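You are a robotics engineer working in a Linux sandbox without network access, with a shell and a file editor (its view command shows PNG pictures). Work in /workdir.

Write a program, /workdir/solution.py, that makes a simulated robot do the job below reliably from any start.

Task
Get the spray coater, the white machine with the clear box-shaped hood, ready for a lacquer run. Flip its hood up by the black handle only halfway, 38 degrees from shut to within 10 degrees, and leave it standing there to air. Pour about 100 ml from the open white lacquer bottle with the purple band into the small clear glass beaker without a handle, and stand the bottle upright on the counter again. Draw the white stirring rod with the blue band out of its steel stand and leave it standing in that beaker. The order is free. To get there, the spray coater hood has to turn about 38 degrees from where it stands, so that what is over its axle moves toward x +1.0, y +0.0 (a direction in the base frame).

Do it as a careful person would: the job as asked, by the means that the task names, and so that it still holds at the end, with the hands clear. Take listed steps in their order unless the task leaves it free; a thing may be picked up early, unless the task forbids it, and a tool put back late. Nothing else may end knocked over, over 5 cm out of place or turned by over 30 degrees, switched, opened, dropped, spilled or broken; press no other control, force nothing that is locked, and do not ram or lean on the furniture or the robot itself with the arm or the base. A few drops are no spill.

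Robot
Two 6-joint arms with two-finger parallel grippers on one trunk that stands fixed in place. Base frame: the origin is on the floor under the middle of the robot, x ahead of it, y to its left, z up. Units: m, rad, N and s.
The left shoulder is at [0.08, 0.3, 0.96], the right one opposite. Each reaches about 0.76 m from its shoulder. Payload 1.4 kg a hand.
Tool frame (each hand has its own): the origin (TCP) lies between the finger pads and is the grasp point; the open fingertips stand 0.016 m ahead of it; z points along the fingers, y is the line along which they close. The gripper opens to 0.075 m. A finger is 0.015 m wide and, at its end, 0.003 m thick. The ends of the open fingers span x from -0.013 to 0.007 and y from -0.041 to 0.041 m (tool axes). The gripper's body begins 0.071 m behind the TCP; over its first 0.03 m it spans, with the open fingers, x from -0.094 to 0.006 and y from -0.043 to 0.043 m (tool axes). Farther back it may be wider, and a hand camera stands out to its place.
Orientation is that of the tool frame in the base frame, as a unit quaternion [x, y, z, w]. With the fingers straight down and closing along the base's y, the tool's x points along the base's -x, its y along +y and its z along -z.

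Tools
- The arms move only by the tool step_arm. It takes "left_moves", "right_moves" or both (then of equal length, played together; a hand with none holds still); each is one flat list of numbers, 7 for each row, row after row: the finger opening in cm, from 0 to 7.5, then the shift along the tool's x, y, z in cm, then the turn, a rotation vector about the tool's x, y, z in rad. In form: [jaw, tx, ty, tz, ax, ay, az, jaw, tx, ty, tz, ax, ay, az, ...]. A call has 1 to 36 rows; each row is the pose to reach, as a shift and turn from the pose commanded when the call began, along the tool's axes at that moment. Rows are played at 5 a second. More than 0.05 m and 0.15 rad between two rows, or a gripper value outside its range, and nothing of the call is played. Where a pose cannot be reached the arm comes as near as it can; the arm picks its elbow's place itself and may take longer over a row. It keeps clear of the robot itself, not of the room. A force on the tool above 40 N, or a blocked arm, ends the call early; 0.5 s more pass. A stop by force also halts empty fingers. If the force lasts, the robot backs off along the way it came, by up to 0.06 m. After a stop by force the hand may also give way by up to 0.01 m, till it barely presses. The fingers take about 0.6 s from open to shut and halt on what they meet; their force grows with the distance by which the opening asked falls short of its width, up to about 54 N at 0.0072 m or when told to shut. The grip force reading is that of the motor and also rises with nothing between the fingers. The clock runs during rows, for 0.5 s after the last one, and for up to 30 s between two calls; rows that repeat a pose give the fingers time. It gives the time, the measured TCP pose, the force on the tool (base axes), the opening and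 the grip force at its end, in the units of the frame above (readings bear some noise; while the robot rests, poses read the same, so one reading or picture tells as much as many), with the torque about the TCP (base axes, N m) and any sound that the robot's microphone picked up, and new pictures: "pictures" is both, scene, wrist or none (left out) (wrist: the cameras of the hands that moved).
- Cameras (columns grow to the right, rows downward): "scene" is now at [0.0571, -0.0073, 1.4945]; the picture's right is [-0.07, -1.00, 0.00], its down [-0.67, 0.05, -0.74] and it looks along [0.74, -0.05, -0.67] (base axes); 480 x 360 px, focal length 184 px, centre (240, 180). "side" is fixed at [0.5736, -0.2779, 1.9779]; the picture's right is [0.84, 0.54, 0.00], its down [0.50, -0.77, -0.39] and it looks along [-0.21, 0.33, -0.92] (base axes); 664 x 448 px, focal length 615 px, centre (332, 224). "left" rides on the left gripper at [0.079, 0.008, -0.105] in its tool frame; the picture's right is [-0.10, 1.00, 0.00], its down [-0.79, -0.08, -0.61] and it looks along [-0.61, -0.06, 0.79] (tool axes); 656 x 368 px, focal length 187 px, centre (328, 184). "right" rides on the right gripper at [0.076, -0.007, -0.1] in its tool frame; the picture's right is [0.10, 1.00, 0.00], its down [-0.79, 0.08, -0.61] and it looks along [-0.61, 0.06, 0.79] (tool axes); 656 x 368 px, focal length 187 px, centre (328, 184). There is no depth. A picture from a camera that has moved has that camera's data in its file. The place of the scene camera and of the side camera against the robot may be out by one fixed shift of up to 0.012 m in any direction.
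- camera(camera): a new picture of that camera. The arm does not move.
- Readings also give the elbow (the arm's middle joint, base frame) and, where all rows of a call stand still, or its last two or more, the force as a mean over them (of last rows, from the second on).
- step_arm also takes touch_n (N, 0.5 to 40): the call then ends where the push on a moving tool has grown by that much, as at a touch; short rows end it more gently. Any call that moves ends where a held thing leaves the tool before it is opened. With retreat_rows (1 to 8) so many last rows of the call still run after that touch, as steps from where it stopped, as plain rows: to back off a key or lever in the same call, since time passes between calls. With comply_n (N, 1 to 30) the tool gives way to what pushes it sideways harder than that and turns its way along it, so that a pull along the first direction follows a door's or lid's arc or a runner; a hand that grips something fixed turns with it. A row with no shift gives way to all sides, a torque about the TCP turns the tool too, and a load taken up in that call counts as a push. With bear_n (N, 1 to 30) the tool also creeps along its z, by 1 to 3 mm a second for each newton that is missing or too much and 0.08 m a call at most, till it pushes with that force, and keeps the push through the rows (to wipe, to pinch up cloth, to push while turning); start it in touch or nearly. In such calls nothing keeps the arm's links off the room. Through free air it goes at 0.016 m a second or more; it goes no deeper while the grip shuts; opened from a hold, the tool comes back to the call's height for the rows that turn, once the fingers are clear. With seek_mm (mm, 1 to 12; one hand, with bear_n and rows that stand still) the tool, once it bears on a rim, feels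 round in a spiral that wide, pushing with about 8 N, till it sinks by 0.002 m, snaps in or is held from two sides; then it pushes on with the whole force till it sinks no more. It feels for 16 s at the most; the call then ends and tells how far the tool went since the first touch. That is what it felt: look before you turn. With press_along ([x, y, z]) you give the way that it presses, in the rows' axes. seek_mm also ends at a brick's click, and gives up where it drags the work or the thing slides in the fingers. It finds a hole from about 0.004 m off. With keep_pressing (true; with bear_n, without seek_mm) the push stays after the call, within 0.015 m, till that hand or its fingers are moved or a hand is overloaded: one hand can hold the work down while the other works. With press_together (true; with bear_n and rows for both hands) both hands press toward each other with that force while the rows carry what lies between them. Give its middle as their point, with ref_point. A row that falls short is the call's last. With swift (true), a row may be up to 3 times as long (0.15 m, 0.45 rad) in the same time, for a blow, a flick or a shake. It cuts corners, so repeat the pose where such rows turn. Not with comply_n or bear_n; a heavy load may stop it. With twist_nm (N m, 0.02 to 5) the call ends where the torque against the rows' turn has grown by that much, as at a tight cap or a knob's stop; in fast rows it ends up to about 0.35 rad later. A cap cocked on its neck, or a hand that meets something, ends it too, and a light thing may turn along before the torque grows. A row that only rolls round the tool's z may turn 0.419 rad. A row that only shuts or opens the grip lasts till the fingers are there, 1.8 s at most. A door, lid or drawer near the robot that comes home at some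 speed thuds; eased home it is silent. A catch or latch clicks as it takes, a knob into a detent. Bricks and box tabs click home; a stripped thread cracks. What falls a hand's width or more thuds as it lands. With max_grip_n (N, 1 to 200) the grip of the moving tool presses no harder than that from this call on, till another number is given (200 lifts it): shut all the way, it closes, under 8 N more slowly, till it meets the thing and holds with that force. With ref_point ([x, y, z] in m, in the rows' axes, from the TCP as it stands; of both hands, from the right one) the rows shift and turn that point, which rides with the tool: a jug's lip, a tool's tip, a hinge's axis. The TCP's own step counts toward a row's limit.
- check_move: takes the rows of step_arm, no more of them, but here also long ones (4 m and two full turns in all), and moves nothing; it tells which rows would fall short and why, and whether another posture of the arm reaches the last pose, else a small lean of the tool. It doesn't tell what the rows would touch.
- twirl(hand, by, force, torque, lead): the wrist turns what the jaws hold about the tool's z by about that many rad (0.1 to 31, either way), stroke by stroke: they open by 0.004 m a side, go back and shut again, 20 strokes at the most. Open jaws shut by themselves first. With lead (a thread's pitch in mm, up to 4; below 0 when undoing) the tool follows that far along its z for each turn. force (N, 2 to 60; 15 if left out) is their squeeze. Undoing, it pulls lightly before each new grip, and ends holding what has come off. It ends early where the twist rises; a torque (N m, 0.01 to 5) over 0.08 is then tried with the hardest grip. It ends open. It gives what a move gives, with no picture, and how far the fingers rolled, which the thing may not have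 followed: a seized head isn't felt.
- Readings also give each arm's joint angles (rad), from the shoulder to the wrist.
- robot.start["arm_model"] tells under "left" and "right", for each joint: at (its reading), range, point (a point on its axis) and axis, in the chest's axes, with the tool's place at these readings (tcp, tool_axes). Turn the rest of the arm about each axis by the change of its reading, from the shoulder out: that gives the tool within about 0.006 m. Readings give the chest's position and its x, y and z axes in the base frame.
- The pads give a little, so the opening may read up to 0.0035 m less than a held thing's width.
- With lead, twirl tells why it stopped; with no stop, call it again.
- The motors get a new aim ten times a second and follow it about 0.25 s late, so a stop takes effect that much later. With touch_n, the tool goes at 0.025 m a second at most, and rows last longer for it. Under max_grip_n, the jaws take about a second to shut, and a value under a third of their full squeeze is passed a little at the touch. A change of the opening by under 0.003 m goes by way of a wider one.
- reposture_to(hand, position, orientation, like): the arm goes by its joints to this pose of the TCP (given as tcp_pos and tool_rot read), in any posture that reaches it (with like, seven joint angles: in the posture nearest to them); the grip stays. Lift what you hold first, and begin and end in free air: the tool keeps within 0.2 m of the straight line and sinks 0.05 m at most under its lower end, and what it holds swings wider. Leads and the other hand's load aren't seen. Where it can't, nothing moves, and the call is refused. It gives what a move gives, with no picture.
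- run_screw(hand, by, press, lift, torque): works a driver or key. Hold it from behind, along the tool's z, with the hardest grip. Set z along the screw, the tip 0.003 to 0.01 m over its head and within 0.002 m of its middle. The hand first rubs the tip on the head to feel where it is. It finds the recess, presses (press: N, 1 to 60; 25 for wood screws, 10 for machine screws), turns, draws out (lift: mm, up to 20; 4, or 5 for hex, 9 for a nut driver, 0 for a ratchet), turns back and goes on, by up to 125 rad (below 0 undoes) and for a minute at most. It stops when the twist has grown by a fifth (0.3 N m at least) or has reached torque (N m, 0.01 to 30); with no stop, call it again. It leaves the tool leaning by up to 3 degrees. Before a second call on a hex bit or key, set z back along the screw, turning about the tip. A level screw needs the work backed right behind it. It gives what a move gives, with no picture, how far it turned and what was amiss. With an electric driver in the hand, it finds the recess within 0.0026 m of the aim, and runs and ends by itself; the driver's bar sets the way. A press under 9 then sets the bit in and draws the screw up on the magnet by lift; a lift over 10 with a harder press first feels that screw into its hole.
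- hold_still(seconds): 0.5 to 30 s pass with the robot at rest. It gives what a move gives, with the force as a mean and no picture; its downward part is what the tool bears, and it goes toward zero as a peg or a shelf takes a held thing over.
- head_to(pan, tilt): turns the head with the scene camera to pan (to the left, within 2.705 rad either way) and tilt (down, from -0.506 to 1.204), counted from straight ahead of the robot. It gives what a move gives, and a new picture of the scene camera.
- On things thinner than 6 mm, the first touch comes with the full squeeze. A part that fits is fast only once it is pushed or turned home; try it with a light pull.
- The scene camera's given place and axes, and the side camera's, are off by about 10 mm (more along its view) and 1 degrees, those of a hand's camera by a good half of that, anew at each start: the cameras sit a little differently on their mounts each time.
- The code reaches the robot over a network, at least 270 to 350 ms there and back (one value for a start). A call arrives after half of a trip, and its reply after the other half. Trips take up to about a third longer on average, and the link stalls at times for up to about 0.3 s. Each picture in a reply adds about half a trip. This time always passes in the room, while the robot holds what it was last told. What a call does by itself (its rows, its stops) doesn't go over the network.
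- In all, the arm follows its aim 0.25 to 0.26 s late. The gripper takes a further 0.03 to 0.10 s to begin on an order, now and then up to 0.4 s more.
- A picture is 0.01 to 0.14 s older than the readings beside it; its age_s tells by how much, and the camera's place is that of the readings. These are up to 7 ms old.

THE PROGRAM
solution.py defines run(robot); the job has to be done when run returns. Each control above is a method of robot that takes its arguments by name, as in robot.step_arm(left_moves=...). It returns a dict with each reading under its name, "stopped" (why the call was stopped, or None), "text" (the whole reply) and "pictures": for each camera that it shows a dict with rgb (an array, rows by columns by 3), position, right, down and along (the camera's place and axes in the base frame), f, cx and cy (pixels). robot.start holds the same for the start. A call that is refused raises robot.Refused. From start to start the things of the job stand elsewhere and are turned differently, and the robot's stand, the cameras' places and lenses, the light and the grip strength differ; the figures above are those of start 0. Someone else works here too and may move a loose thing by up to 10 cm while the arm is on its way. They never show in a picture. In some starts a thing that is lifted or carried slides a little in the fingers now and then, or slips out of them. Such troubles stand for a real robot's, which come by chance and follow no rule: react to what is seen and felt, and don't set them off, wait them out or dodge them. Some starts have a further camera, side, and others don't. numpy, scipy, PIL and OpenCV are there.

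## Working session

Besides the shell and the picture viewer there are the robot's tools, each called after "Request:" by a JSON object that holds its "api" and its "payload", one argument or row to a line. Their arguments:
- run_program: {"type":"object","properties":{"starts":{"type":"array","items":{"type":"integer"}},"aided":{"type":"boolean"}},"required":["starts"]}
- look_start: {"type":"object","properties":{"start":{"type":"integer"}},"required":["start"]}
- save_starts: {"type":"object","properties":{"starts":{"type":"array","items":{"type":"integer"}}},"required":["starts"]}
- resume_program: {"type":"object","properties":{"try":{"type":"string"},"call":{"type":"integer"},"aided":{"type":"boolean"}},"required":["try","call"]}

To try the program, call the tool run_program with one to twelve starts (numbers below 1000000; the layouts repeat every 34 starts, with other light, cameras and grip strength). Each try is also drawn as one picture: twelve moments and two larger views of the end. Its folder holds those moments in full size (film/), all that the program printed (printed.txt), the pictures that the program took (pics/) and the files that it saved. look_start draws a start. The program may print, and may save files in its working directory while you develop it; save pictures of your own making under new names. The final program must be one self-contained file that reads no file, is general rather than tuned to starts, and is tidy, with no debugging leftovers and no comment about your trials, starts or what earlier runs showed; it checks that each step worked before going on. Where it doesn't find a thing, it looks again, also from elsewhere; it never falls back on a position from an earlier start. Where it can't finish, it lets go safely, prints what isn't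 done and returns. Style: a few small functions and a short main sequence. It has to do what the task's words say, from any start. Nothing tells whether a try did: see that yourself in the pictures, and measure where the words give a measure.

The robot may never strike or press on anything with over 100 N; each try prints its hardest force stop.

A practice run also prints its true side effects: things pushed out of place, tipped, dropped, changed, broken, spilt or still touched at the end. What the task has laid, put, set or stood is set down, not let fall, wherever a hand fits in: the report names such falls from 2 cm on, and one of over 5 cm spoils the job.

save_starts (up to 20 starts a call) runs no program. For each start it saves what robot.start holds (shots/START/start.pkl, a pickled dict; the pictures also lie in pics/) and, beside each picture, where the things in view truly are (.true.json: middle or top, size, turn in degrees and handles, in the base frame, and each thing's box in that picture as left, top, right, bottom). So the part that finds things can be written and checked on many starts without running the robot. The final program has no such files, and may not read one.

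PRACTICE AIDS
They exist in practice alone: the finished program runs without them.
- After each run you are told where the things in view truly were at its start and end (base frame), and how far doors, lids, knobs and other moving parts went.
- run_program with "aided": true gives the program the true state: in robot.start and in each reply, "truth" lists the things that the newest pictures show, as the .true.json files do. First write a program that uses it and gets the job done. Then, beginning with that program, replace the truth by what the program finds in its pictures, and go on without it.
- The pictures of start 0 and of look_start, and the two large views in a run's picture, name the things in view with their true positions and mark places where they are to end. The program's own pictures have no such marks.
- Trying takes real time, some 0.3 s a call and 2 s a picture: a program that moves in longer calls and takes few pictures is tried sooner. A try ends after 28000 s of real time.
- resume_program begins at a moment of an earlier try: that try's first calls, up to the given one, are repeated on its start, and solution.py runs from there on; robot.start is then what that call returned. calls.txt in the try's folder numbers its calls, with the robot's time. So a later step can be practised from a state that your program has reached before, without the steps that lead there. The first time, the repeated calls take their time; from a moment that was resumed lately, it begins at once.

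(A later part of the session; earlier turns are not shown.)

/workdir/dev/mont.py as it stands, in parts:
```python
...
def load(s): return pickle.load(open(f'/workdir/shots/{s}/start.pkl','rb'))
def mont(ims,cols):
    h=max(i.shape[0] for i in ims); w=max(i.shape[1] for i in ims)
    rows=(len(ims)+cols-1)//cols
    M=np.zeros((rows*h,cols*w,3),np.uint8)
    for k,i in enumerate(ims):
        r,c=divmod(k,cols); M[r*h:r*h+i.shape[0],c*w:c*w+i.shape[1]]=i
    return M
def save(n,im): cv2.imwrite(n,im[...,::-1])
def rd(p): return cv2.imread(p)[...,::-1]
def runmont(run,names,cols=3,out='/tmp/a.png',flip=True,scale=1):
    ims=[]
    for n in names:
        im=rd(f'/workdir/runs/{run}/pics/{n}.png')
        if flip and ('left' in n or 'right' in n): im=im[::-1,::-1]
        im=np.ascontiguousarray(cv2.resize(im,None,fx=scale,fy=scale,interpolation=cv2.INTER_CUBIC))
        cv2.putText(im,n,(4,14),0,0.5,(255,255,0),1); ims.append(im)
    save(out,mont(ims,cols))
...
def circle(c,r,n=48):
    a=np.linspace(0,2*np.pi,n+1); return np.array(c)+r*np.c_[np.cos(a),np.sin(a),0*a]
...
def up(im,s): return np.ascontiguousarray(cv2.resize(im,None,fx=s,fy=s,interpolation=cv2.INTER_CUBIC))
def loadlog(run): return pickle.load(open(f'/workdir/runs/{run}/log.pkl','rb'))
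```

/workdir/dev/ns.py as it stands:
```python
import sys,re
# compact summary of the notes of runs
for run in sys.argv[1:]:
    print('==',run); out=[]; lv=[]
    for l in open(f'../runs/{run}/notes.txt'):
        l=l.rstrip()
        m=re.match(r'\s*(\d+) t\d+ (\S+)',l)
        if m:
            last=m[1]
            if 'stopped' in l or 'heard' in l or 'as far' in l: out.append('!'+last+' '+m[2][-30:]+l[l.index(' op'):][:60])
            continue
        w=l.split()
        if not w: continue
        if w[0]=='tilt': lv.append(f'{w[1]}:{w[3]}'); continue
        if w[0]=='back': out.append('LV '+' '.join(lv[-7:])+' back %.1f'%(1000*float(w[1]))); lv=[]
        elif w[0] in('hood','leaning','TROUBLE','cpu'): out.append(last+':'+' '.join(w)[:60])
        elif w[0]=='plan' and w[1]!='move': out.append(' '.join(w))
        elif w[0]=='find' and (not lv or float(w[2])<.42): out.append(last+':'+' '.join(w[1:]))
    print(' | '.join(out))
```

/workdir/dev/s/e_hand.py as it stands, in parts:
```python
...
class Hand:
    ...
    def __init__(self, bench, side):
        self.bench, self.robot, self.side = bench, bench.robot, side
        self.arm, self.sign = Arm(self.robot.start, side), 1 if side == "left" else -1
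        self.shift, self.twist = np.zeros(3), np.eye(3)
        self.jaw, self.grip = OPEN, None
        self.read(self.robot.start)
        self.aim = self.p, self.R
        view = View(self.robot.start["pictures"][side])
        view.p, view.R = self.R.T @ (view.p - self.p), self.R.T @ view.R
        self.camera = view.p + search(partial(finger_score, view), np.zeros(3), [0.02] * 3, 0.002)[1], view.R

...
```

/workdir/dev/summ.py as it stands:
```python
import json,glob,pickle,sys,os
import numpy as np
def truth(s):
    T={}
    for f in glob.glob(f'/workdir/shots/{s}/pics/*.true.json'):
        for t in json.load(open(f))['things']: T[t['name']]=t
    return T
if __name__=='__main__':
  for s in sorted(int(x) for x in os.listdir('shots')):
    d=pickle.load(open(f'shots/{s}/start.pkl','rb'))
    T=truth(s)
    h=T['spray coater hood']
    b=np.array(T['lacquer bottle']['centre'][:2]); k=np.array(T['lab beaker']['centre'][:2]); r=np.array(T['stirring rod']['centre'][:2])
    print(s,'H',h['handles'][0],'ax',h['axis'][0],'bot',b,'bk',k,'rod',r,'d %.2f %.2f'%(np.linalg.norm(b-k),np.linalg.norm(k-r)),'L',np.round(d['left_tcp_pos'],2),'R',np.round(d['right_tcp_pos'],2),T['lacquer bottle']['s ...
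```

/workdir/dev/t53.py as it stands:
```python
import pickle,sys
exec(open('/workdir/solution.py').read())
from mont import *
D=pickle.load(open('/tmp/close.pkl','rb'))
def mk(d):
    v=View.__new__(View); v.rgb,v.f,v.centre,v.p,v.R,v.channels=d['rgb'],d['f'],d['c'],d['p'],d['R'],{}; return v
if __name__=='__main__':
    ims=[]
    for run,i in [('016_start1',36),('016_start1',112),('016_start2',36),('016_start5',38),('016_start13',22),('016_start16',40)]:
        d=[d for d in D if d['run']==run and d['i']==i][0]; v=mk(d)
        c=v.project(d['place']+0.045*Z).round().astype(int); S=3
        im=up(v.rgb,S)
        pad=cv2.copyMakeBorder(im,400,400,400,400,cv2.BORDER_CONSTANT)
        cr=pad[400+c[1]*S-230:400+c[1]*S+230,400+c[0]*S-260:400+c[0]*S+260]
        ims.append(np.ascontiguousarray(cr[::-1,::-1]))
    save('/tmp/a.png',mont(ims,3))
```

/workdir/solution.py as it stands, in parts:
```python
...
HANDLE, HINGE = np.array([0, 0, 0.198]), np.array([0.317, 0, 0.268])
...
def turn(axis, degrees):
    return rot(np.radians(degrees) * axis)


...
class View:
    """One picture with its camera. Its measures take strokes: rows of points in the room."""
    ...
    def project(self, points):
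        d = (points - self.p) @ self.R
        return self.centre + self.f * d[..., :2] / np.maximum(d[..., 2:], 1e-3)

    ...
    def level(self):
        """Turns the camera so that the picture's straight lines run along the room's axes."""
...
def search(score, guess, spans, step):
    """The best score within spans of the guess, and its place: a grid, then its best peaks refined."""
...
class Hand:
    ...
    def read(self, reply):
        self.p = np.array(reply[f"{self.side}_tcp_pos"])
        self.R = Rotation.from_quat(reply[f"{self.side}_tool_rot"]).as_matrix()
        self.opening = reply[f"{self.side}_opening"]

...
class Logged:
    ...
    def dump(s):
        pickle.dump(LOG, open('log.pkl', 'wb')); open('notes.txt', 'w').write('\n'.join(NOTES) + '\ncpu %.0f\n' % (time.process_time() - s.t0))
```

Request:
{"api": "run_program", "payload": {
  "starts": [41,69,74,82],
  "aided": true
}}

```text
start 41: the program ran to its end; ended at 206 s after 72 calls; force stops 0; side effects: none; picture: runs/017_start41/film.png
truly, at the start (base frame, m): spray coater hood middle [0.727, 0.02, 1.112], turned to -0.0 degrees (shut 0.0, open 75.0); lacquer bottle middle [0.555, -0.213, 0.994], turned 29.0 degrees; lab beaker middle [0.556, 0.167, 0.947], turned -180.0 degrees; wash counter top [0.5, -0.15, 0.9], turned -90.0 degrees; stirring rod middle [0.445, 0.228, 1.008], turned -180.0 degrees; stirring rod stand middle [0.445, 0.228, 0.937], turned -180.0 degrees; lid middle [0.52, -0.31, 0.908], turned -180.0 degrees; potting mould middle [0.5, 0.536, 0.925], turned -90.0 degrees; spray coater power switch middle [0.603, 0.152, 0.946], turned to -7.0 degrees (shut -7.0, open 7.0); spray coater start button middle [0.604, 0.104, 0.946], slid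 to -0.0 (shut 0.0, open 0.003); spray coater stop button middle [0.604, 0.054, 0.946], slid to -0.0 (shut 0.0, open 0.003); vacuum chamber pump switch middle [0.633, 0.502, 0.943], turned to -7.0 degrees (shut -7.0, open 7.0); wash cupboard second door middle [0.41, 0.315, 0.493], turned to 0.0 degrees (shut 0.0, open 95.0); vacuum chamber power switch middle [0.633, 0.546, 0.943], turned to -7.0 degrees (shut -7.0, open 7.0); wash cupboard third door middle [0.41, -0.175, 0.493], turned to 0.0 degrees (shut 0.0, open 95.0); ultraviolet curing box power switch middle [0.713, -0.361, 1.048], turned to -7.0 degrees (shut -7.0, open 7.0)
truly, at the end (base frame, m): spray coater hood middle [0.728, 0.02, 1.227], turned to 36.2 degrees (shut 0.0, open 75.0); lacquer bottle middle [0.555, -0.213, 0.994], turned 29.0 degrees; lab beaker middle [0.556, 0.167, 0.947], turned -180.0 degrees; wash counter top [0.5, -0.15, 0.9], turned -90.0 degrees; stirring rod middle [0.529, 0.167, 0.991], turned -171.0 degrees; stirring rod stand middle [0.445, 0.228, 0.937], turned -180.0 degrees; potting mould middle [0.5, 0.536, 0.925], turned -90.0 degrees; lid middle [0.52, -0.31, 0.908], turned -180.0 degrees; measuring jug middle [0.5, 0.695, 0.972], turned -90.0 degrees; vacuum chamber pump switch middle [0.633, 0.502, 0.943], turned to -7.0 degrees (shut -7.0, open 7.0); vacuum chamber power switch middle [0.633, 0.546, 0.943], turned to -7.0 degrees (shut -7.0, open 7.0); spray coater power switch middle [0.603, 0.152, 0.946], turned to -7.0 degrees (shut -7.0, open 7.0)
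truly, parts that move: spray coater hood turns from 0 (shut) to 75 (open) degrees: -0 at the start, -0 to 36.2 on the way, 36.2 at the end; spray coater power switch turns from -7 (shut) to 7 (open) degrees: -7 at the start, -7 to -7 on the way, -7 at the end; spray coater start button slides from 0 (shut) to 3 (open) mm: -0 at the start, -0 to -0 on the way, -0 at the end; spray coater stop button slides from 0 (shut) to 3 (open) mm: -0 at the start, -0 to -0 on the way, -0 at the end; vacuum chamber pump switch turns from -7 (shut) to 7 (open) degrees: -7 at the start, -7 to -7 on the way, -7 at the end; wash cupboard second door turns from 0 (shut) to 95 (open) degrees: 0 at the start, 0 to 0 on the way, 0 at the end; vacuum chamber power switch turns from -7 (shut) to 7 (open) degrees: -7 at the start, -7 to -7 on the way, -7 at the end; wash cupboard third door turns from 0 (shut) to 95 (open) degrees: 0 at the start, 0 to 0 on the way, 0 at the end
Trying again, as the bottle is no longer where it was.
Trying again, as the bottle is no longer where it was.
Trying again, as the bottle is no longer where it was.
Not done: pour 100 ml of lacquer into the beaker and stand the bottle upright again, as the bottle is no longer where it was.

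start 69: the program ran to its end; ended at 199 s after 72 calls; force stops 0; side effects: none; picture: runs/017_start69/film.png
truly, at the start (base frame, m): spray coater hood middle [0.727, 0.07, 1.112], turned to -0.0 degrees (shut 0.0, open 75.0); lacquer bottle middle [0.473, -0.14, 0.994], turned 142.0 degrees; lab beaker middle [0.444, -0.017, 0.947], turned -127.0 degrees; wash counter top [0.5, -0.1, 0.9], turned -90.0 degrees; stirring rod middle [0.445, 0.181, 1.008], turned -180.0 degrees; stirring rod stand middle [0.445, 0.181, 0.937], turned -180.0 degrees; lid middle [0.52, -0.26, 0.908], turned -180.0 degrees; potting mould middle [0.5, 0.489, 0.925], turned -90.0 degrees; spray coater power switch middle [0.603, 0.202, 0.946], turned to -7.0 degrees (shut -7.0, open 7.0); spray coater start button middle [0.604, 0.154, 0.946], slid to -0.0 (shut 0.0, open 0.003); spray coater stop button middle [0.604, 0.104, 0.946], slid to -0.0 (shut 0.0, open 0.003); wash cupboard second door middle [0.41, 0.365, 0.493], turned to 0.0 degrees (shut 0.0, open 95.0); measuring jug middle [0.5, 0.649, 0.972], turned -90.0 degrees; vacuum chamber pump switch middle [0.633, 0.552, 0.943], turned to -7.0 degrees (shut -7.0, open 7.0); ultraviolet curing box power switch middle [0.713, -0.311, 1.048], turned to -7.0 degrees (shut -7.0, open 7.0); wash cupboard third door middle [0.41, -0.125, 0.493], turned to 0.0 degrees (shut 0.0, open 95.0)
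truly, at the end (base frame, m): spray coater hood middle [0.73, 0.07, 1.233], turned to 38.3 degrees (shut 0.0, open 75.0); lacquer bottle middle [0.473, -0.14, 0.994], turned 142.0 degrees; lab beaker middle [0.444, -0.017, 0.947], turned -127.0 degrees; wash counter top [0.5, -0.1, 0.9], turned -90.0 degrees; stirring rod middle [0.423, -0.003, 0.991], turned 177.0 degrees; potting mould middle [0.5, 0.489, 0.925], turned -90.0 degrees; stirring rod stand middle [0.445, 0.181, 0.937], turned 180.0 degrees; lid middle [0.52, -0.26, 0.908], turned -180.0 degrees; measuring jug middle [0.5, 0.649, 0.972], turned -90.0 degrees; spray coater power switch middle [0.603, 0.202, 0.946], turned to -7.0 degrees (shut -7.0, open 7.0); circuit board middle [0.5, -0.7, 0.908], turned -180.0 degrees; spray coater start button middle [0.604, 0.154, 0.946], slid to -0.0 (shut 0.0, open 0.003); vacuum chamber pump switch middle [0.633, 0.552, 0.943], turned to -7.0 degrees (shut -7.0, open 7.0); ultraviolet curing box stop button middle [0.714, -0.406, 1.048], slid to -0.0 (shut 0.0, open 0.003); ultraviolet curing box start button middle [0.714, -0.358, 1.048], slid to -0.0 (shut 0.0, open 0.003); ultraviolet curing box power switch middle [0.713, -0.311, 1.048], turned to -7.0 degrees (shut -7.0, open 7.0)
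truly, parts that move: spray coater hood turns from 0 (shut) to 75 (open) degrees: -0 at the start, -0 to 38.4 on the way, 38.3 at the end; spray coater power switch turns from -7 (shut) to 7 (open) degrees: -7 at the start, -7 to -7 on the way, -7 at the end; spray coater start button slides from 0 (shut) to 3 (open) mm: -0 at the start, -0 to -0 on the way, -0 at the end; spray coater stop button slides from 0 (shut) to 3 (open) mm: -0 at the start, -0 to -0 on the way, -0 at the end; wash cupboard second door turns from 0 (shut) to 95 (open) degrees: 0 at the start, 0 to 0 on the way, 0 at the end; vacuum chamber pump switch turns from -7 (shut) to 7 (open) degrees: -7 at the start, -7 to -7 on the way, -7 at the end; ultraviolet curing box power switch turns from -7 (shut) to 7 (open) degrees: -7 at the start, -7 to -7 on the way, -7 at the end; wash cupboard third door turns from 0 (shut) to 95 (open) degrees: 0 at the start, 0 to 0 on the way, 0 at the end
Trying again, as the bottle is no longer where it was.
Trying again, as the bottle is no longer where it was.
Trying again, as the bottle is no longer where it was.
Not done: pour 100 ml of lacquer into the beaker and stand the bottle upright again, as the bottle is no longer where it was.

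start 74: the program ran to its end; ended at 394 s after 156 calls; force stops 0; side effects: none; picture: runs/017_start74/film.png
truly, at the start (base frame, m): spray coater hood middle [0.777, 0.07, 1.112], turned to -0.0 degrees (shut 0.0, open 75.0); lacquer bottle middle [0.53, -0.164, 0.994], turned -58.0 degrees; lab beaker middle [0.578, -0.05, 0.947], turned -113.0 degrees; wash counter top [0.55, -0.1, 0.9], turned -90.0 degrees; stirring rod middle [0.495, 0.175, 1.008], turned -180.0 degrees; stirring rod stand middle [0.495, 0.175, 0.937], turned -180.0 degrees; lid middle [0.57, -0.26, 0.908], turned -180.0 degrees; potting mould middle [0.55, 0.483, 0.925], turned -90.0 degrees; spray coater power switch middle [0.653, 0.202, 0.946], turned to -7.0 degrees (shut -7.0, open 7.0); spray coater start button middle [0.654, 0.154, 0.946], slid to -0.0 (shut 0.0, open 0.003); spray coater stop button middle [0.654, 0.104, 0.946], slid to -0.0 (shut 0.0, open 0.003); vacuum chamber pump switch middle [0.683, 0.552, 0.943], turned to -7.0 degrees (shut -7.0, open 7.0); measuring jug middle [0.55, 0.643, 0.972], turned -90.0 degrees; ultraviolet curing box power switch middle [0.763, -0.311, 1.048], turned to -7.0 degrees (shut -7.0, open 7.0); wash cupboard second door middle [0.46, 0.365, 0.493], turned to 0.0 degrees (shut 0.0, open 95.0); ultraviolet curing box drawer middle [0.799, -0.42, 0.951], slid to 0.0 (shut 0.0, open 0.16)
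truly, at the end (base frame, m): spray coater hood middle [0.776, 0.07, 1.222], turned to 34.8 degrees (shut 0.0, open 75.0); lacquer bottle middle [0.518, -0.159, 0.994], turned -45.0 degrees; lab beaker middle [0.578, -0.05, 0.947], turned -113.0 degrees; wash counter top [0.55, -0.1, 0.9], turned -90.0 degrees; stirring rod middle [0.554, -0.042, 0.991], turned 158.0 degrees; potting mould middle [0.55, 0.483, 0.925], turned -90.0 degrees; stirring rod stand middle [0.495, 0.175, 0.937], turned -180.0 degrees; lid middle [0.57, -0.26, 0.908], turned -180.0 degrees; measuring jug middle [0.55, 0.643, 0.972], turned -90.0 degrees
truly, parts that move: spray coater hood turns from 0 (shut) to 75 (open) degrees: -0 at the start, -0 to 34.8 on the way, 34.8 at the end; spray coater power switch turns from -7 (shut) to 7 (open) degrees: -7 at the start, -7 to -7 on the way, -7 at the end; spray coater start button slides from 0 (shut) to 3 (open) mm: -0 at the start, -0 to -0 on the way, -0 at the end; spray coater stop button slides from 0 (shut) to 3 (open) mm: -0 at the start, -0 to -0 on the way, -0 at the end; vacuum chamber pump switch turns from -7 (shut) to 7 (open) degrees: -7 at the start, -7 to -7 on the way, -7 at the end; ultraviolet curing box power switch turns from -7 (shut) to 7 (open) degrees: -7 at the start, -7 to -7 on the way, -7 at the end; wash cupboard second door turns from 0 (shut) to 95 (open) degrees: 0 at the start, 0 to 0 on the way, 0 at the end; ultraviolet curing box drawer slides from 0 (shut) to 160 (open) mm: 0 at the start, 0 to 0 on the way, 0 at the end
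Trying again, as the beaker is no longer where it was.
Trying again, as there is no room to move.
Trying again, as the beaker is no longer where it was.
Trying again, as there is no room to move.
Trying again, as the beaker is no longer where it was.
Trying again, as there is no room to move.
Trying again, as the beaker is no longer where it was.
Not done: pour 100 ml of lacquer into the beaker and stand the bottle upright again, as there is no room to move.

start 82: the program ran to its end; ended at 359 s after 143 calls; force stops 0; side effects: none; picture: runs/017_start82/film.png
truly, at the start (base frame, m): spray coater hood middle [0.727, 0.02, 1.112], turned to -0.0 degrees (shut 0.0, open 75.0); lacquer bottle middle [0.478, -0.16, 0.994], turned 118.0 degrees; lab beaker middle [0.561, 0.133, 0.947], turned 159.0 degrees; wash counter top [0.5, -0.15, 0.9], turned -90.0 degrees; stirring rod middle [0.445, 0.205, 1.008], turned -180.0 degrees; stirring rod stand middle [0.445, 0.205, 0.937], turned -180.0 degrees; lid middle [0.52, -0.31, 0.908], turned -180.0 degrees; potting mould middle [0.5, 0.513, 0.925], turned -90.0 degrees; spray coater power switch middle [0.603, 0.152, 0.946], turned to -7.0 degrees (shut -7.0, open 7.0); spray coater start button middle [0.604, 0.104, 0.946], slid to -0.0 (shut 0.0, open 0.003); spray coater stop button middle [0.604, 0.054, 0.946], slid to -0.0 (shut 0.0, open 0.003); vacuum chamber pump switch middle [0.633, 0.502, 0.943], turned to -7.0 degrees (shut -7.0, open 7.0); wash cupboard second door middle [0.41, 0.315, 0.493], turned to 0.0 degrees (shut 0.0, open 95.0); vacuum chamber power switch middle [0.633, 0.546, 0.943], turned to -7.0 degrees (shut -7.0, open 7.0); wash cupboard third door middle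 [0.41, -0.175, 0.493], turned to 0.0 degrees (shut 0.0, open 95.0); measuring jug middle [0.5, 0.673, 0.972], turned -90.0 degrees
truly, at the end (base frame, m): spray coater hood middle [0.727, 0.02, 1.112], turned to -0.0 degrees (shut 0.0, open 75.0); lacquer bottle middle [0.477, -0.158, 0.994], turned 114.0 degrees; lab beaker middle [0.56, 0.133, 0.947], turned 159.0 degrees; wash counter top [0.5, -0.15, 0.9], turned -90.0 degrees; stirring rod middle [0.534, 0.132, 0.991], turned -168.0 degrees; spray coater stop button middle [0.604, 0.054, 0.946], slid to -0.0 (shut 0.0, open 0.003); spray coater start button middle [0.604, 0.104, 0.946], slid to -0.0 (shut 0.0, open 0.003); spray coater nozzle middle [0.779, 0.09, 1.121], slid to 0.0 (shut 0.0, open 0.14); spray coater power switch middle [0.603, 0.152, 0.946], turned to -7.0 degrees (shut -7.0, open 7.0); potting mould middle [0.5, 0.513, 0.925], turned -90.0 degrees; stirring rod stand middle [0.445, 0.206, 0.937], turned -180.0 degrees; spray coater dip tube middle [0.8, -0.2, 1.122], slid to 0.21 (shut 0.0, open 0.21); measuring jug middle [0.5, 0.673, 0.972], turned -90.0 degrees; vacuum chamber pump switch middle [0.633, 0.502, 0.943], turned to -7.0 degrees (shut -7.0, open 7.0); vacuum chamber vent valve middle [0.744, 0.315, 1.035], turned to 0.0 degrees (shut 0.0, open 90.0); ultraviolet curing box power switch middle [0.713, -0.361, 1.048], turned to -7.0 degrees (shut -7.0, open 7.0)
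truly, parts that move: spray coater hood turns from 0 (shut) to 75 (open) degrees: -0 at the start, -0 to -0 on the way, -0 at the end; spray coater power switch turns from -7 (shut) to 7 (open) degrees: -7 at the start, -7 to -7 on the way, -7 at the end; spray coater start button slides from 0 (shut) to 3 (open) mm: -0 at the start, -0 to -0 on the way, -0 at the end; spray coater stop button slides from 0 (shut) to 3 (open) mm: -0 at the start, -0 to -0 on the way, -0 at the end; vacuum chamber pump switch turns from -7 (shut) to 7 (open) degrees: -7 at the start, -7 to -7 on the way, -7 at the end; wash cupboard second door turns from 0 (shut) to 95 (open) degrees: 0 at the start, 0 to 0 on the way, 0 at the end; vacuum chamber power switch turns from -7 (shut) to 7 (open) degrees: -7 at the start, -7 to -7 on the way, -7 at the end; wash cupboard third door turns from 0 (shut) to 95 (open) degrees: 0 at the start, 0 to 0 on the way, 0 at the end
Trying again, as the fingers missed the handle.
Trying again, as the fingers missed the handle.
Trying again, as the fingers missed the handle.
Not done: raise the hood halfway, as the fingers missed the handle.
Trying again, as the fingers missed the handle.
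Trying again, as the fingers missed the handle.
Trying again, as the fingers missed the handle.
Not done: raise the hood halfway, as the fingers missed the handle.
```

```bash
cd /workdir/dev; python3 ns.py 017_start41 017_start69 017_start74 017_start82; grep -n -m1 -B3 -A22 "plan reach the handle" ../runs/017_start82/notes.txt | cut -c1-140
```

```text
== 017_start41
plan reach the handle ['left', (12, 0), (-12, -18), -90] room 65 | 15:hood 11.7 aim 12.9 drag 6 | 16:hood 24.0 aim 25.2 drag 6.0 | 17:hood 36.0 aim 37.5 drag 6.0 | plan take the bottle and pour ['left', -40] room 19 | 24:bottle 0.33 [ 7.7 -8.3 0.8] | 26:bottle 0.3 [-1.1 1.3 -0.6] | 26:TROUBLE the bottle is no longer where it was | plan take the bottle and pour ['left', -40] room 19 | 31:bottle 0.34 [ 12. -12.6 3. ] | 33:bottle 0.31 [-3. 3.9 -1.1] | 33:TROUBLE the bottle is no longer where it was | plan take the bottle and pour ['left', -40] room 19 | 38:bottle 0.33 [ 8.3 -8.8 0.6] | 40:bottle 0.28 [-3.6 2.8 -2.8] | 40:TROUBLE the bottle is no longer where it was | plan take the bottle and pour ['left', -40] room 19 | 45:bottle 0.34 [ 7.9 -9. 0.7] | 47:bottle 0.31 [-3. 0.8 -1.3] | plan reach the rod ['left', -15] room 61 | 51:rod 0.65 [0.4 0.6 0.2] | 53:rod 0.59 [ 0.3 -0.2 1. ] | plan put the rod into the beaker [0, 12, 0.1, 0.05] room 35 | 61:beaker 0.56 [-0.9 0.9 0.9] | 71:leaning 0.6 [-35.1 -9.2 175.5] | 72:cpu 53
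== 017_start69
plan reach the handle ['left', (12, 24), (-25, -10), 90] room 35 | 15:hood 13.0 aim 13.5 drag 6 | 16:hood 27.6 aim 26.5 drag 6.0 | 17:hood 39.4 aim 39.0 drag 6.0 | plan take the bottle and pour ['right', 10] room 27 | 24:bottle 0.35 [-0.2 -1.3 2.4] | 26:bottle 0.28 [ 0.6 -0.4 1.1] | 26:TROUBLE the bottle is no longer where it was | plan take the bottle and pour ['right', 10] room 27 | 31:bottle 0.36 [-0.5 -1.5 1.9] | 33:bottle 0.29 [-8.4 -5.6 -1.3] | 33:TROUBLE the bottle is no longer where it was | plan take the bottle and pour ['right', 10] room 27 | 38:bottle 0.34 [-0.7 0.4 1.9] | 40:bottle 0.29 [-8.6 -4.5 -2.4] | 40:TROUBLE the bottle is no longer where it was | plan take the bottle and pour ['right', 10] room 27 | 45:bottle 0.35 [-2.1 -1.7 2.2] | 47:bottle 0.3 [-6.9 -3.6 -1.5] | plan reach the rod ['left', -15] room 61 | 51:rod 0.73 [ 1.7 -3. -0.4] | 53:rod 0.66 [-1.3 0.8 0.4] | plan put the rod into the beaker [-30, 12, 0.13, 0.05] room 35 | 61:beaker 0.46 [-1.3 2.8 1.9] | 71:leaning 0.59 [-35. 30.4 173.6] | 72:cpu 50
== 017_start74
plan reach the handle ['left', (0, 24), (-25, -18), 90] room 23 | 15:hood 11.1 aim 13.0 drag 6 | 16:hood 23.4 aim 24.6 drag 6.0 | 17:hood 35.8 aim 36.9 drag 6.0 | plan take the bottle and pour ['right', 0] room 27 | 24:bottle 0.52 [-3.8 0.6 -0.9] | 26:bottle 0.42 [ 0.2 -0.8 -0.2] | plan pour ['right', np.float64(9.229183118052331), 72, -1] room 28 | 37:beaker 0.5 [ 1. -0.4 1.3] | 39:TROUBLE the beaker is no longer where it was | 47:TROUBLE there is no room to move | plan take the bottle and pour ['right', 0] room 27 | 52:bottle 0.51 [-1.1 -0.6 0.8] | 54:bottle 0.42 [-1.7 0.2 -1.5] | plan pour ['right', np.float64(9.137509870831398), 72, -1] room 28 | 65:beaker 0.46 [-0.8 -1.7 1.7] | 67:TROUBLE the beaker is no longer where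 it was | 75:TROUBLE there is no room to move | plan take the bottle and pour ['right', 0] room 27 | 80:bottle 0.49 [-4.3 0.2 -0.8] | 82:bottle 0.42 [ 1.1 -0.4 -0.2] | plan pour ['right', np.float64(9.710467665962222), 72, -1] room 27 | 93:beaker 0.46 [ 6. 3. -3.] | 95:TROUBLE the beaker is no longer where it was | 103:TROUBLE there is no room to move | plan take the bottle and pour ['right', 0] room 27 | 108:bottle 0.49 [-1.3 1.3 -1.1] | 110:bottle 0.43 [2.2 0.2 0.8] | plan pour ['right', np.float64(9.16042818263663), 72, -1] room 27 | 121:beaker 0.45 [ 4.7 2.8 -1.7] | 123:TROUBLE the beaker is no longer where it was | plan reach the rod ['left', -15] room 53 | 135:rod 0.61 [ 2.5 -1.1 1.1] | 137:rod 0.57 [ 0.2 0. -0.6] | plan put the rod into the beaker [-30, 22, 0.1, 0.05] room 25 | 145:beaker 0.46 [-1.1 1.5 1.7] | 155:leaning 0.55 [-48.4 15.2 180. ] | 156:cpu 65
== 017_start82
plan reach the handle ['left', (0, 24), (-12, -18), -90] room 40 | 16:TROUBLE the fingers missed the handle | plan reach the handle ['left', (0, 24), (-12, -18), -90] room 40 | 27:TROUBLE the fingers missed the handle | plan reach the handle ['left', (0, 24), (-12, -18), -90] room 40 | 38:TROUBLE the fingers missed the handle | plan reach the handle ['left', (0, 24), (-12, -18), -90] room 40 | plan take the bottle and pour ['left', -10] room 5 | 53:bottle 0.41 [ 1.9 3.2 -0.8] | 55:bottle 0.4 [2.8 0.6 1.3] | plan pour ['left', 9, -16, 1] room 5 | 66:beaker 0.74 [10.7 1.7 -2.2] | plan reach the rod ['left', -15] room 61 | 81:rod 0.72 [ 1.5 -1.5 1.7] | 83:rod 0.68 [ 1.3 0. -1.1] | plan put the rod into the beaker [0, 12, 0.1, 0.05] room 29 | 91:beaker 0.63 [ 2.8 -3.8 0.7] | 101:leaning 0.59 [-62.3 -6.8 175.3] | plan reach the handle ['right', (0, 24), (-12, -18), 90] room 38 | 111:TROUBLE the fingers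 missed the handle | plan reach the handle ['right', (0, 24), (-12, -18), 90] room 38 | 122:TROUBLE the fingers missed the handle | plan reach the handle ['right', (0, 24), (-12, -18), 90] room 38 | 133:TROUBLE the fingers missed the handle | plan reach the handle ['right', (0, 24), (-12, -18), 90] room 38 | 144:cpu 73
14-      spot beaker 0.57 [576.5 118.2 900. ]
15-      spot rod 0.6 [461.  189.5 900. ]
16-      spot bottle 0.4 [ 494.7 -179.   900. ]
17:      plan reach the handle ['left', (0, 24), (-12, -18), -90] room 40
18-      plan move [] room 40
19-  9 t22 attempt/persist/raise_hood/travel/move l p[ 488   32 1197] lag[ 1 -2  3] sag[-0.9 -0.5  0.1] op35.2 
20- 10 t23 attempt/persist/raise_hood/look/picture l p[ 488   32 1198] lag[ 1 -1  2] sag[-0.7 -0.3  0.2] op35.2 
21-      coater 0.42
22-      look left shift [ 18.8 -22.3  -8.6] twist [ 2.3 -0.1 -1.7]
23- 11 t26 attempt/persist/raise_hood/move l p[ 522   46 1201] lag[4 1 4] sag[-0.6 -0.5  0.2] op35.2 
24- 12 t26 attempt/persist/raise_hood/look/picture l p[ 522   46 1201] lag[4 1 4] sag[-0.6 -0.5  0.2] op35.2 
25-      coater 0.34
26-      look left shift [ 17.1 -24.2  -8.2] twist [ 2.3 -0.  -1.9]
27- 13 t29 attempt/persist/raise_hood/move l p[ 576   45 1203] lag[ 4  1 -1] sag[0.2 0.  0.2] op35.2 
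28- 14 t31 attempt/persist/raise_hood/set_jaw l p[ 577   45 1202] lag[ 3  1 -1] sag[-0.1  0.   0.1] op0.0 
29- 15 t33 attempt/persist/raise_hood/set_jaw l p[ 577   45 1203] lag[ 3  1 -1] sag[-0.1  0.   0.1] op32.0 
30- 16 t36 attempt/persist/raise_hood/move l p[ 500   51 1220] lag[-2  2 -1] sag[0.  0.3 0.1] op32.0 
31-      TROUBLE the fingers missed the handle
32-      plan move [] room 8
33- 17 t41 attempt/persist/survey/park/travel/move l p[ 234  423 1086] lag[-1  1  2] sag[0.2 0.3 0.2] op32.0 
34-      coater 0.59
35-      spot hood 0.61 16.1
36-      spot beaker 0.57 [576.5 118.  900. ]
37-      spot rod 0.6 [461.2 190.  900. ]
38-      spot bottle 0.4 [ 495.2 -179.2  900. ]
39-      coater 0.59
```

```bash
cd /workdir/dev; cat > wp.py <<'E'
# wp.py COLS run:i run:i ... -> wrist/scene pictures of log entries (notes index)
import sys
from mont import *
ims=[]; C={}
for a in sys.argv[2:]:
    run,i=a.split(':'); L=C.setdefault(run,None) or loadlog(run); C[run]=L
    w,r=L[int(i)-1]; k,p=list(r['pictures'].items())[0]; im=p['rgb'] if k=='scene' else p['rgb'][::-1,::-1]
    im=np.ascontiguousarray(im); cv2.putText(im,a[-12:],(4,14),0,0.5,(255,255,0),1); ims.append(im)
save('/tmp/a.png',mont(ims,int(sys.argv[1])))
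E
grep -m6 "take/look" ../runs/017_start41/notes.txt ../runs/017_start69/notes.txt | cut -c1-120
```

```text
../runs/017_start41/notes.txt: 24 t73 attempt/persist/pour_lacquer/take/look/picture l p[ 450 -123 1028] lag[-1 -3 -3] s
../runs/017_start41/notes.txt: 26 t77 attempt/persist/pour_lacquer/take/look/picture l p[ 508 -181 1018] lag[ 1 -1 -6] s
../runs/017_start41/notes.txt: 31 t96 attempt/persist/pour_lacquer/take/look/picture l p[ 448 -124 1025] lag[ 0 -1  1] s
../runs/017_start41/notes.txt: 33 t101 attempt/persist/pour_lacquer/take/look/picture l p[ 510 -185 1023] lag[ 4  1 -5] 
../runs/017_start41/notes.txt: 38 t121 attempt/persist/pour_lacquer/take/look/picture l p[ 447 -120 1028] lag[ 2 -5 -2] 
../runs/017_start41/notes.txt: 40 t125 attempt/persist/pour_lacquer/take/look/picture l p[ 510 -184 1018] lag[ 2  0 -5] 
../runs/017_start69/notes.txt: 24 t74 attempt/persist/pour_lacquer/take/look/picture r p[ 333 -163 1029] lag[ 0  2 -4] s
../runs/017_start69/notes.txt: 26 t78 attempt/persist/pour_lacquer/take/look/picture r p[ 422 -149 1008] lag[2 1 5] sag[
../runs/017_start69/notes.txt: 31 t95 attempt/persist/pour_lacquer/take/look/picture r p[ 330 -160 1028] lag[ 2 -1 -3] s
../runs/017_start69/notes.txt: 33 t99 attempt/persist/pour_lacquer/take/look/picture r p[ 423 -152 1010] lag[3 1 5] sag[
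../runs/017_start69/notes.txt: 38 t115 attempt/persist/pour_lacquer/take/look/picture r p[ 333 -159 1030] lag[-1 -3 -5] 
../runs/017_start69/notes.txt: 40 t120 attempt/persist/pour_lacquer/take/look/picture r p[ 421 -153 1009] lag[3 1 4] sag
```

```bash
cd /workdir/dev; python3 wp.py 2 017_start41:24 017_start41:26 017_start69:26 017_start74:37 017_start82:66 017_start82:8; grep -n "spot hood" ../runs/017_start82/notes.txt | head -3;  sed -n '/ 37 t/,/ 48 t/p' ../runs/017_start74/notes.txt | cut -c1-150
```

```text
8:      spot hood 0.61 16.1
13:      spot hood 0.61 16.1
35:      spot hood 0.61 16.1
 37 t103 attempt/persist/pour_lacquer/persist/pour/look/picture r p[ 482  -32 1073] lag[-2  1 22] sag[ 2.1 -2.2  1.6] op70.5 
      held 0.57 [106.1   0.   20.2] 10.1
      coater 0.42
      look right shift [ 13.1  -4.7 -12. ] twist [-1.3  2.4 -0.2]
      find beaker 0.5 [ 1.  -0.4  1.3]
      spot beaker 0.27 [585.4 -56.2 900. ]
 38 t106 attempt/persist/pour_lacquer/persist/pour/move r p[ 461  -36 1058] lag[-4  3 28] sag[ 2.  -4.3  1.3] op70.5 
 39 t108 attempt/persist/pour_lacquer/persist/pour/move r p[ 454  -35 1058] lag[ 0  4 37] sag[ 2.6 -7.2  1. ] op70.5 
      TROUBLE the beaker is no longer where it was
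      plan move [] room -296
      plan move [] room 22
 40 t117 attempt/persist/pour_lacquer/persist/put_bottle/travel/move r p[ 519 -159 1057] lag[ 6  1 41] sag[ 3.8 -7.7 -0.6] op70.5 
 41 t118 attempt/persist/pour_lacquer/persist/put_bottle/look/picture r p[ 519 -159 1057] lag[ 6  2 41] sag[ 3.8 -7.7 -0.6] op70.5 
      held 0.54 [106.1   0.   21.1] 10.8
      look right shift [  7.5  -9.6 -15.2] twist [-2.5  2.5  0.2]
 42 t120 attempt/persist/pour_lacquer/persist/put_bottle/move r p[ 524 -161 1048] lag[ 7  1 41] sag[ 3.7 -7.9 -0.6] op70.5 
 43 t122 attempt/persist/pour_lacquer/persist/put_bottle/move r p[ 524 -162 1036] lag[ 8  2 39] sag[ 3.3 -7.5 -0.5] op70.5 
 44 t124 attempt/persist/pour_lacquer/persist/put_bottle/move r p[ 523 -161 1022] lag[ 2  0 -4] sag[-0.2  0.3  0. ] op70.5 
 45 t125 attempt/persist/pour_lacquer/persist/put_bottle/let_go/move r p[ 523 -160 1023] lag[ 0 -1 -1] sag[ 0.1  0.  -0.1] op70.5 
 46 t127 attempt/persist/pour_lacquer/persist/put_bottle/let_go/set_jaw r p[ 523 -160 1023] lag[ 0 -1 -1] sag[ 0.1  0.  -0.1] op75.1 
 47 t129 attempt/persist/pour_lacquer/persist/put_bottle/let_go/move r p[ 452 -160 1036] lag[-3 -1  0] sag[ 0.2  0.3 -0.2] op75.1 
      TROUBLE there is no room to move
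      plan move [] room 19
 48 t133 attempt/persist/survey/park/travel/move r p[ 242 -389 1091] lag[ 0 -1  4] sag[ 0.2 -0.2  0.2] op75.1 
```

View /tmp/a.png

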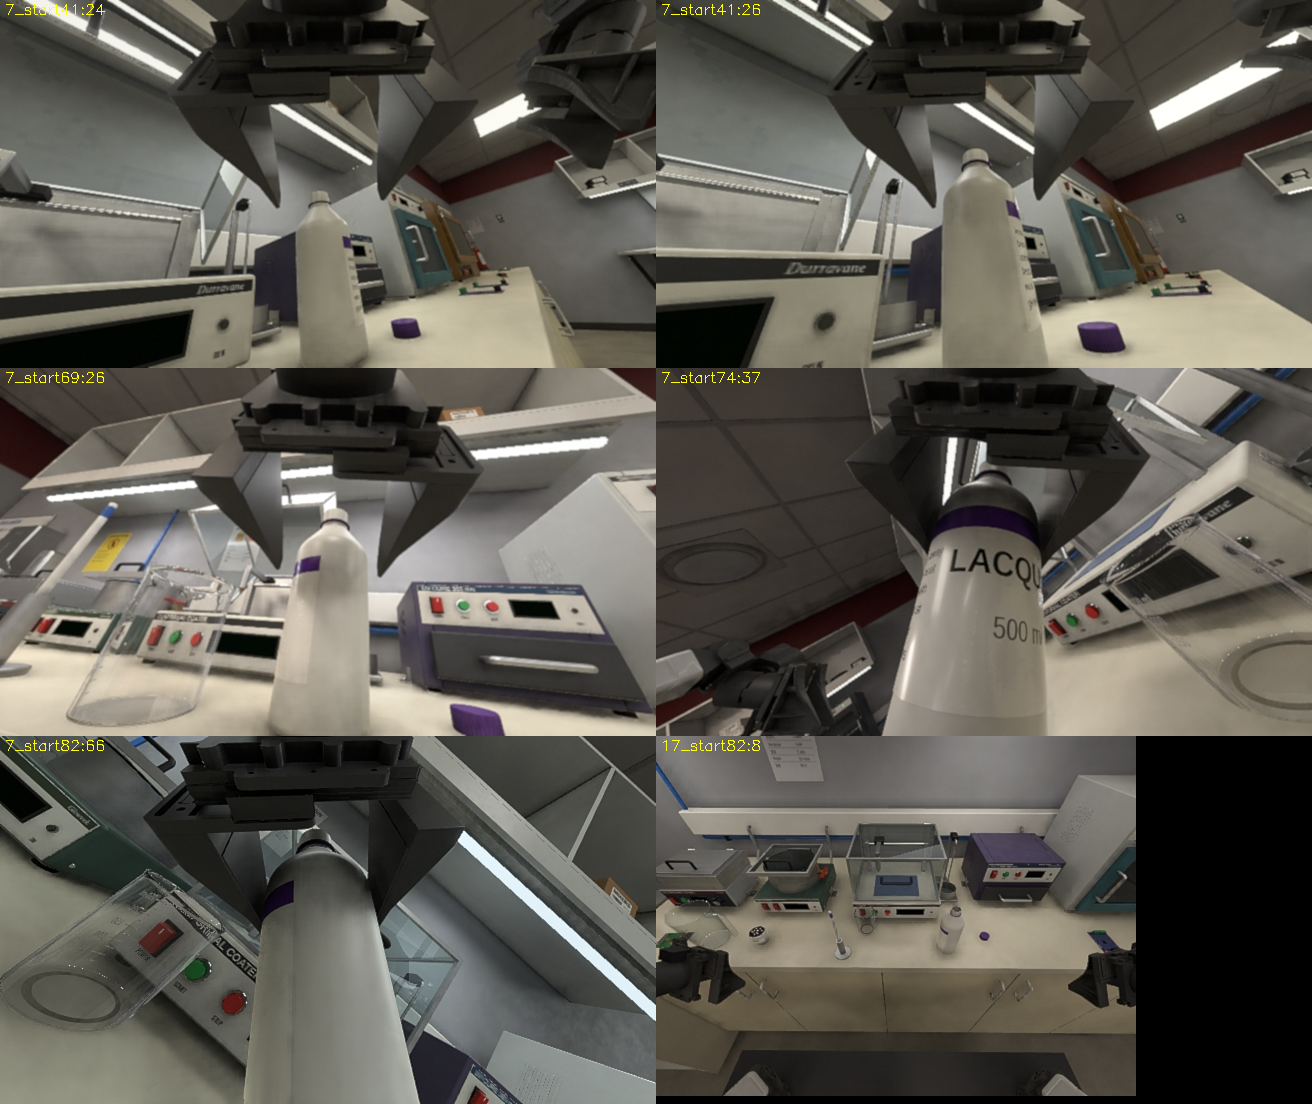

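```bash
cd /workdir/dev; cat > t63.py <<'E'
# head views with true hood angle
exec(open('/workdir/solution.py').read())
from mont import *
from summ import truth
import glob,pickle,os
OUT=[]
def add(tag,pic,pivot,now):
    co=np.r_[pivot[:2],.9]-(.317,0,0)
    v=View(pic); v.level(); s,pc=search(partial(coater_score,v),co,[.036]*3,.003); v.p=v.p+co-pc
    OUT.append(dict(run=tag,rgb=v.rgb,f=v.f,c=v.centre,p=v.p,R=v.R,co=co,now=now,s=s))
for p in sorted(glob.glob('../runs/0*/log.pkl')):
    run=p.split('/')[-2]; L=loadlog(run); seen=set()
    for i,(w,r) in enumerate(L):
        if i==0 or 'scene' not in (r.get('pictures') or {}) or 'truth' not in r: continue
        T={t['name']:t for t in r['truth']}
        if 'spray coater hood' not in T: continue
        now=T['spray coater hood']['now']
        if round(now) in seen: continue
        seen.add(round(now)); add(f'{run}:{i+1}',r['pictures']['scene'],T['spray coater hood']['pivot'],now)
for s in sorted(os.listdir('../shots')):
    add('shot'+s,load(s)['pictures']['scene'],truth(s)['spray coater hood']['pivot'],0)
pickle.dump(OUT,open('/tmp/hoods.pkl','wb')); print(len(OUT),[round(d['now']) for d in OUT if d['now']>1])
E
python3 t63.py; cat > t64.py <<'E'
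from t53 import *
H=pickle.load(open('/tmp/hoods.pkl','rb'))
def hp(co,ang,pts): return co+HINGE+(np.array(pts)-HINGE)@turn(Y,ang).T
if __name__=='__main__':
  ims=[]
  sel=[d for d in H if d['run'].startswith('017_start82')][:1]+[d for d in H if d['now']>30][-3:]+[d for d in H if 5<d['now']<30][:1]+[H[-3]]
  for d in sel:
    v=mk(d); S=4; im=up(v.rgb,S); raw=im.copy()
    for seg in ([(0,-.05,.198),(0,.05,.198)],[(.032,-.162,.27),(.032,.162,.27),(.032,.162,.092),(.032,-.162,.092),(.032,-.162,.27)]):
        for q in v.project(hp(d['co'],d['now'],seg)): cv2.circle(im,tuple(((q+.5)*S).round().astype(int).tolist()),2,(255,0,0),-1)
    c=(v.project(d['co']+(.1,0,.25))*S).round().astype(int)
    pad=cv2.copyMakeBorder(im,400,400,400,400,cv2.BORDER_CONSTANT); ims.append(pad[400+c[1]-260:400+c[1]+260,400+c[0]-260:400+c[0]+260])
  save('/tmp/a.png',mont(ims,3))
E
python3 t64.py
```

```text
95 [18, 5, 27, 34, 36, 37, 36, 39, 40, 38, 9, 36, 39, 38, 38, 38, 36, 38, 35]
```

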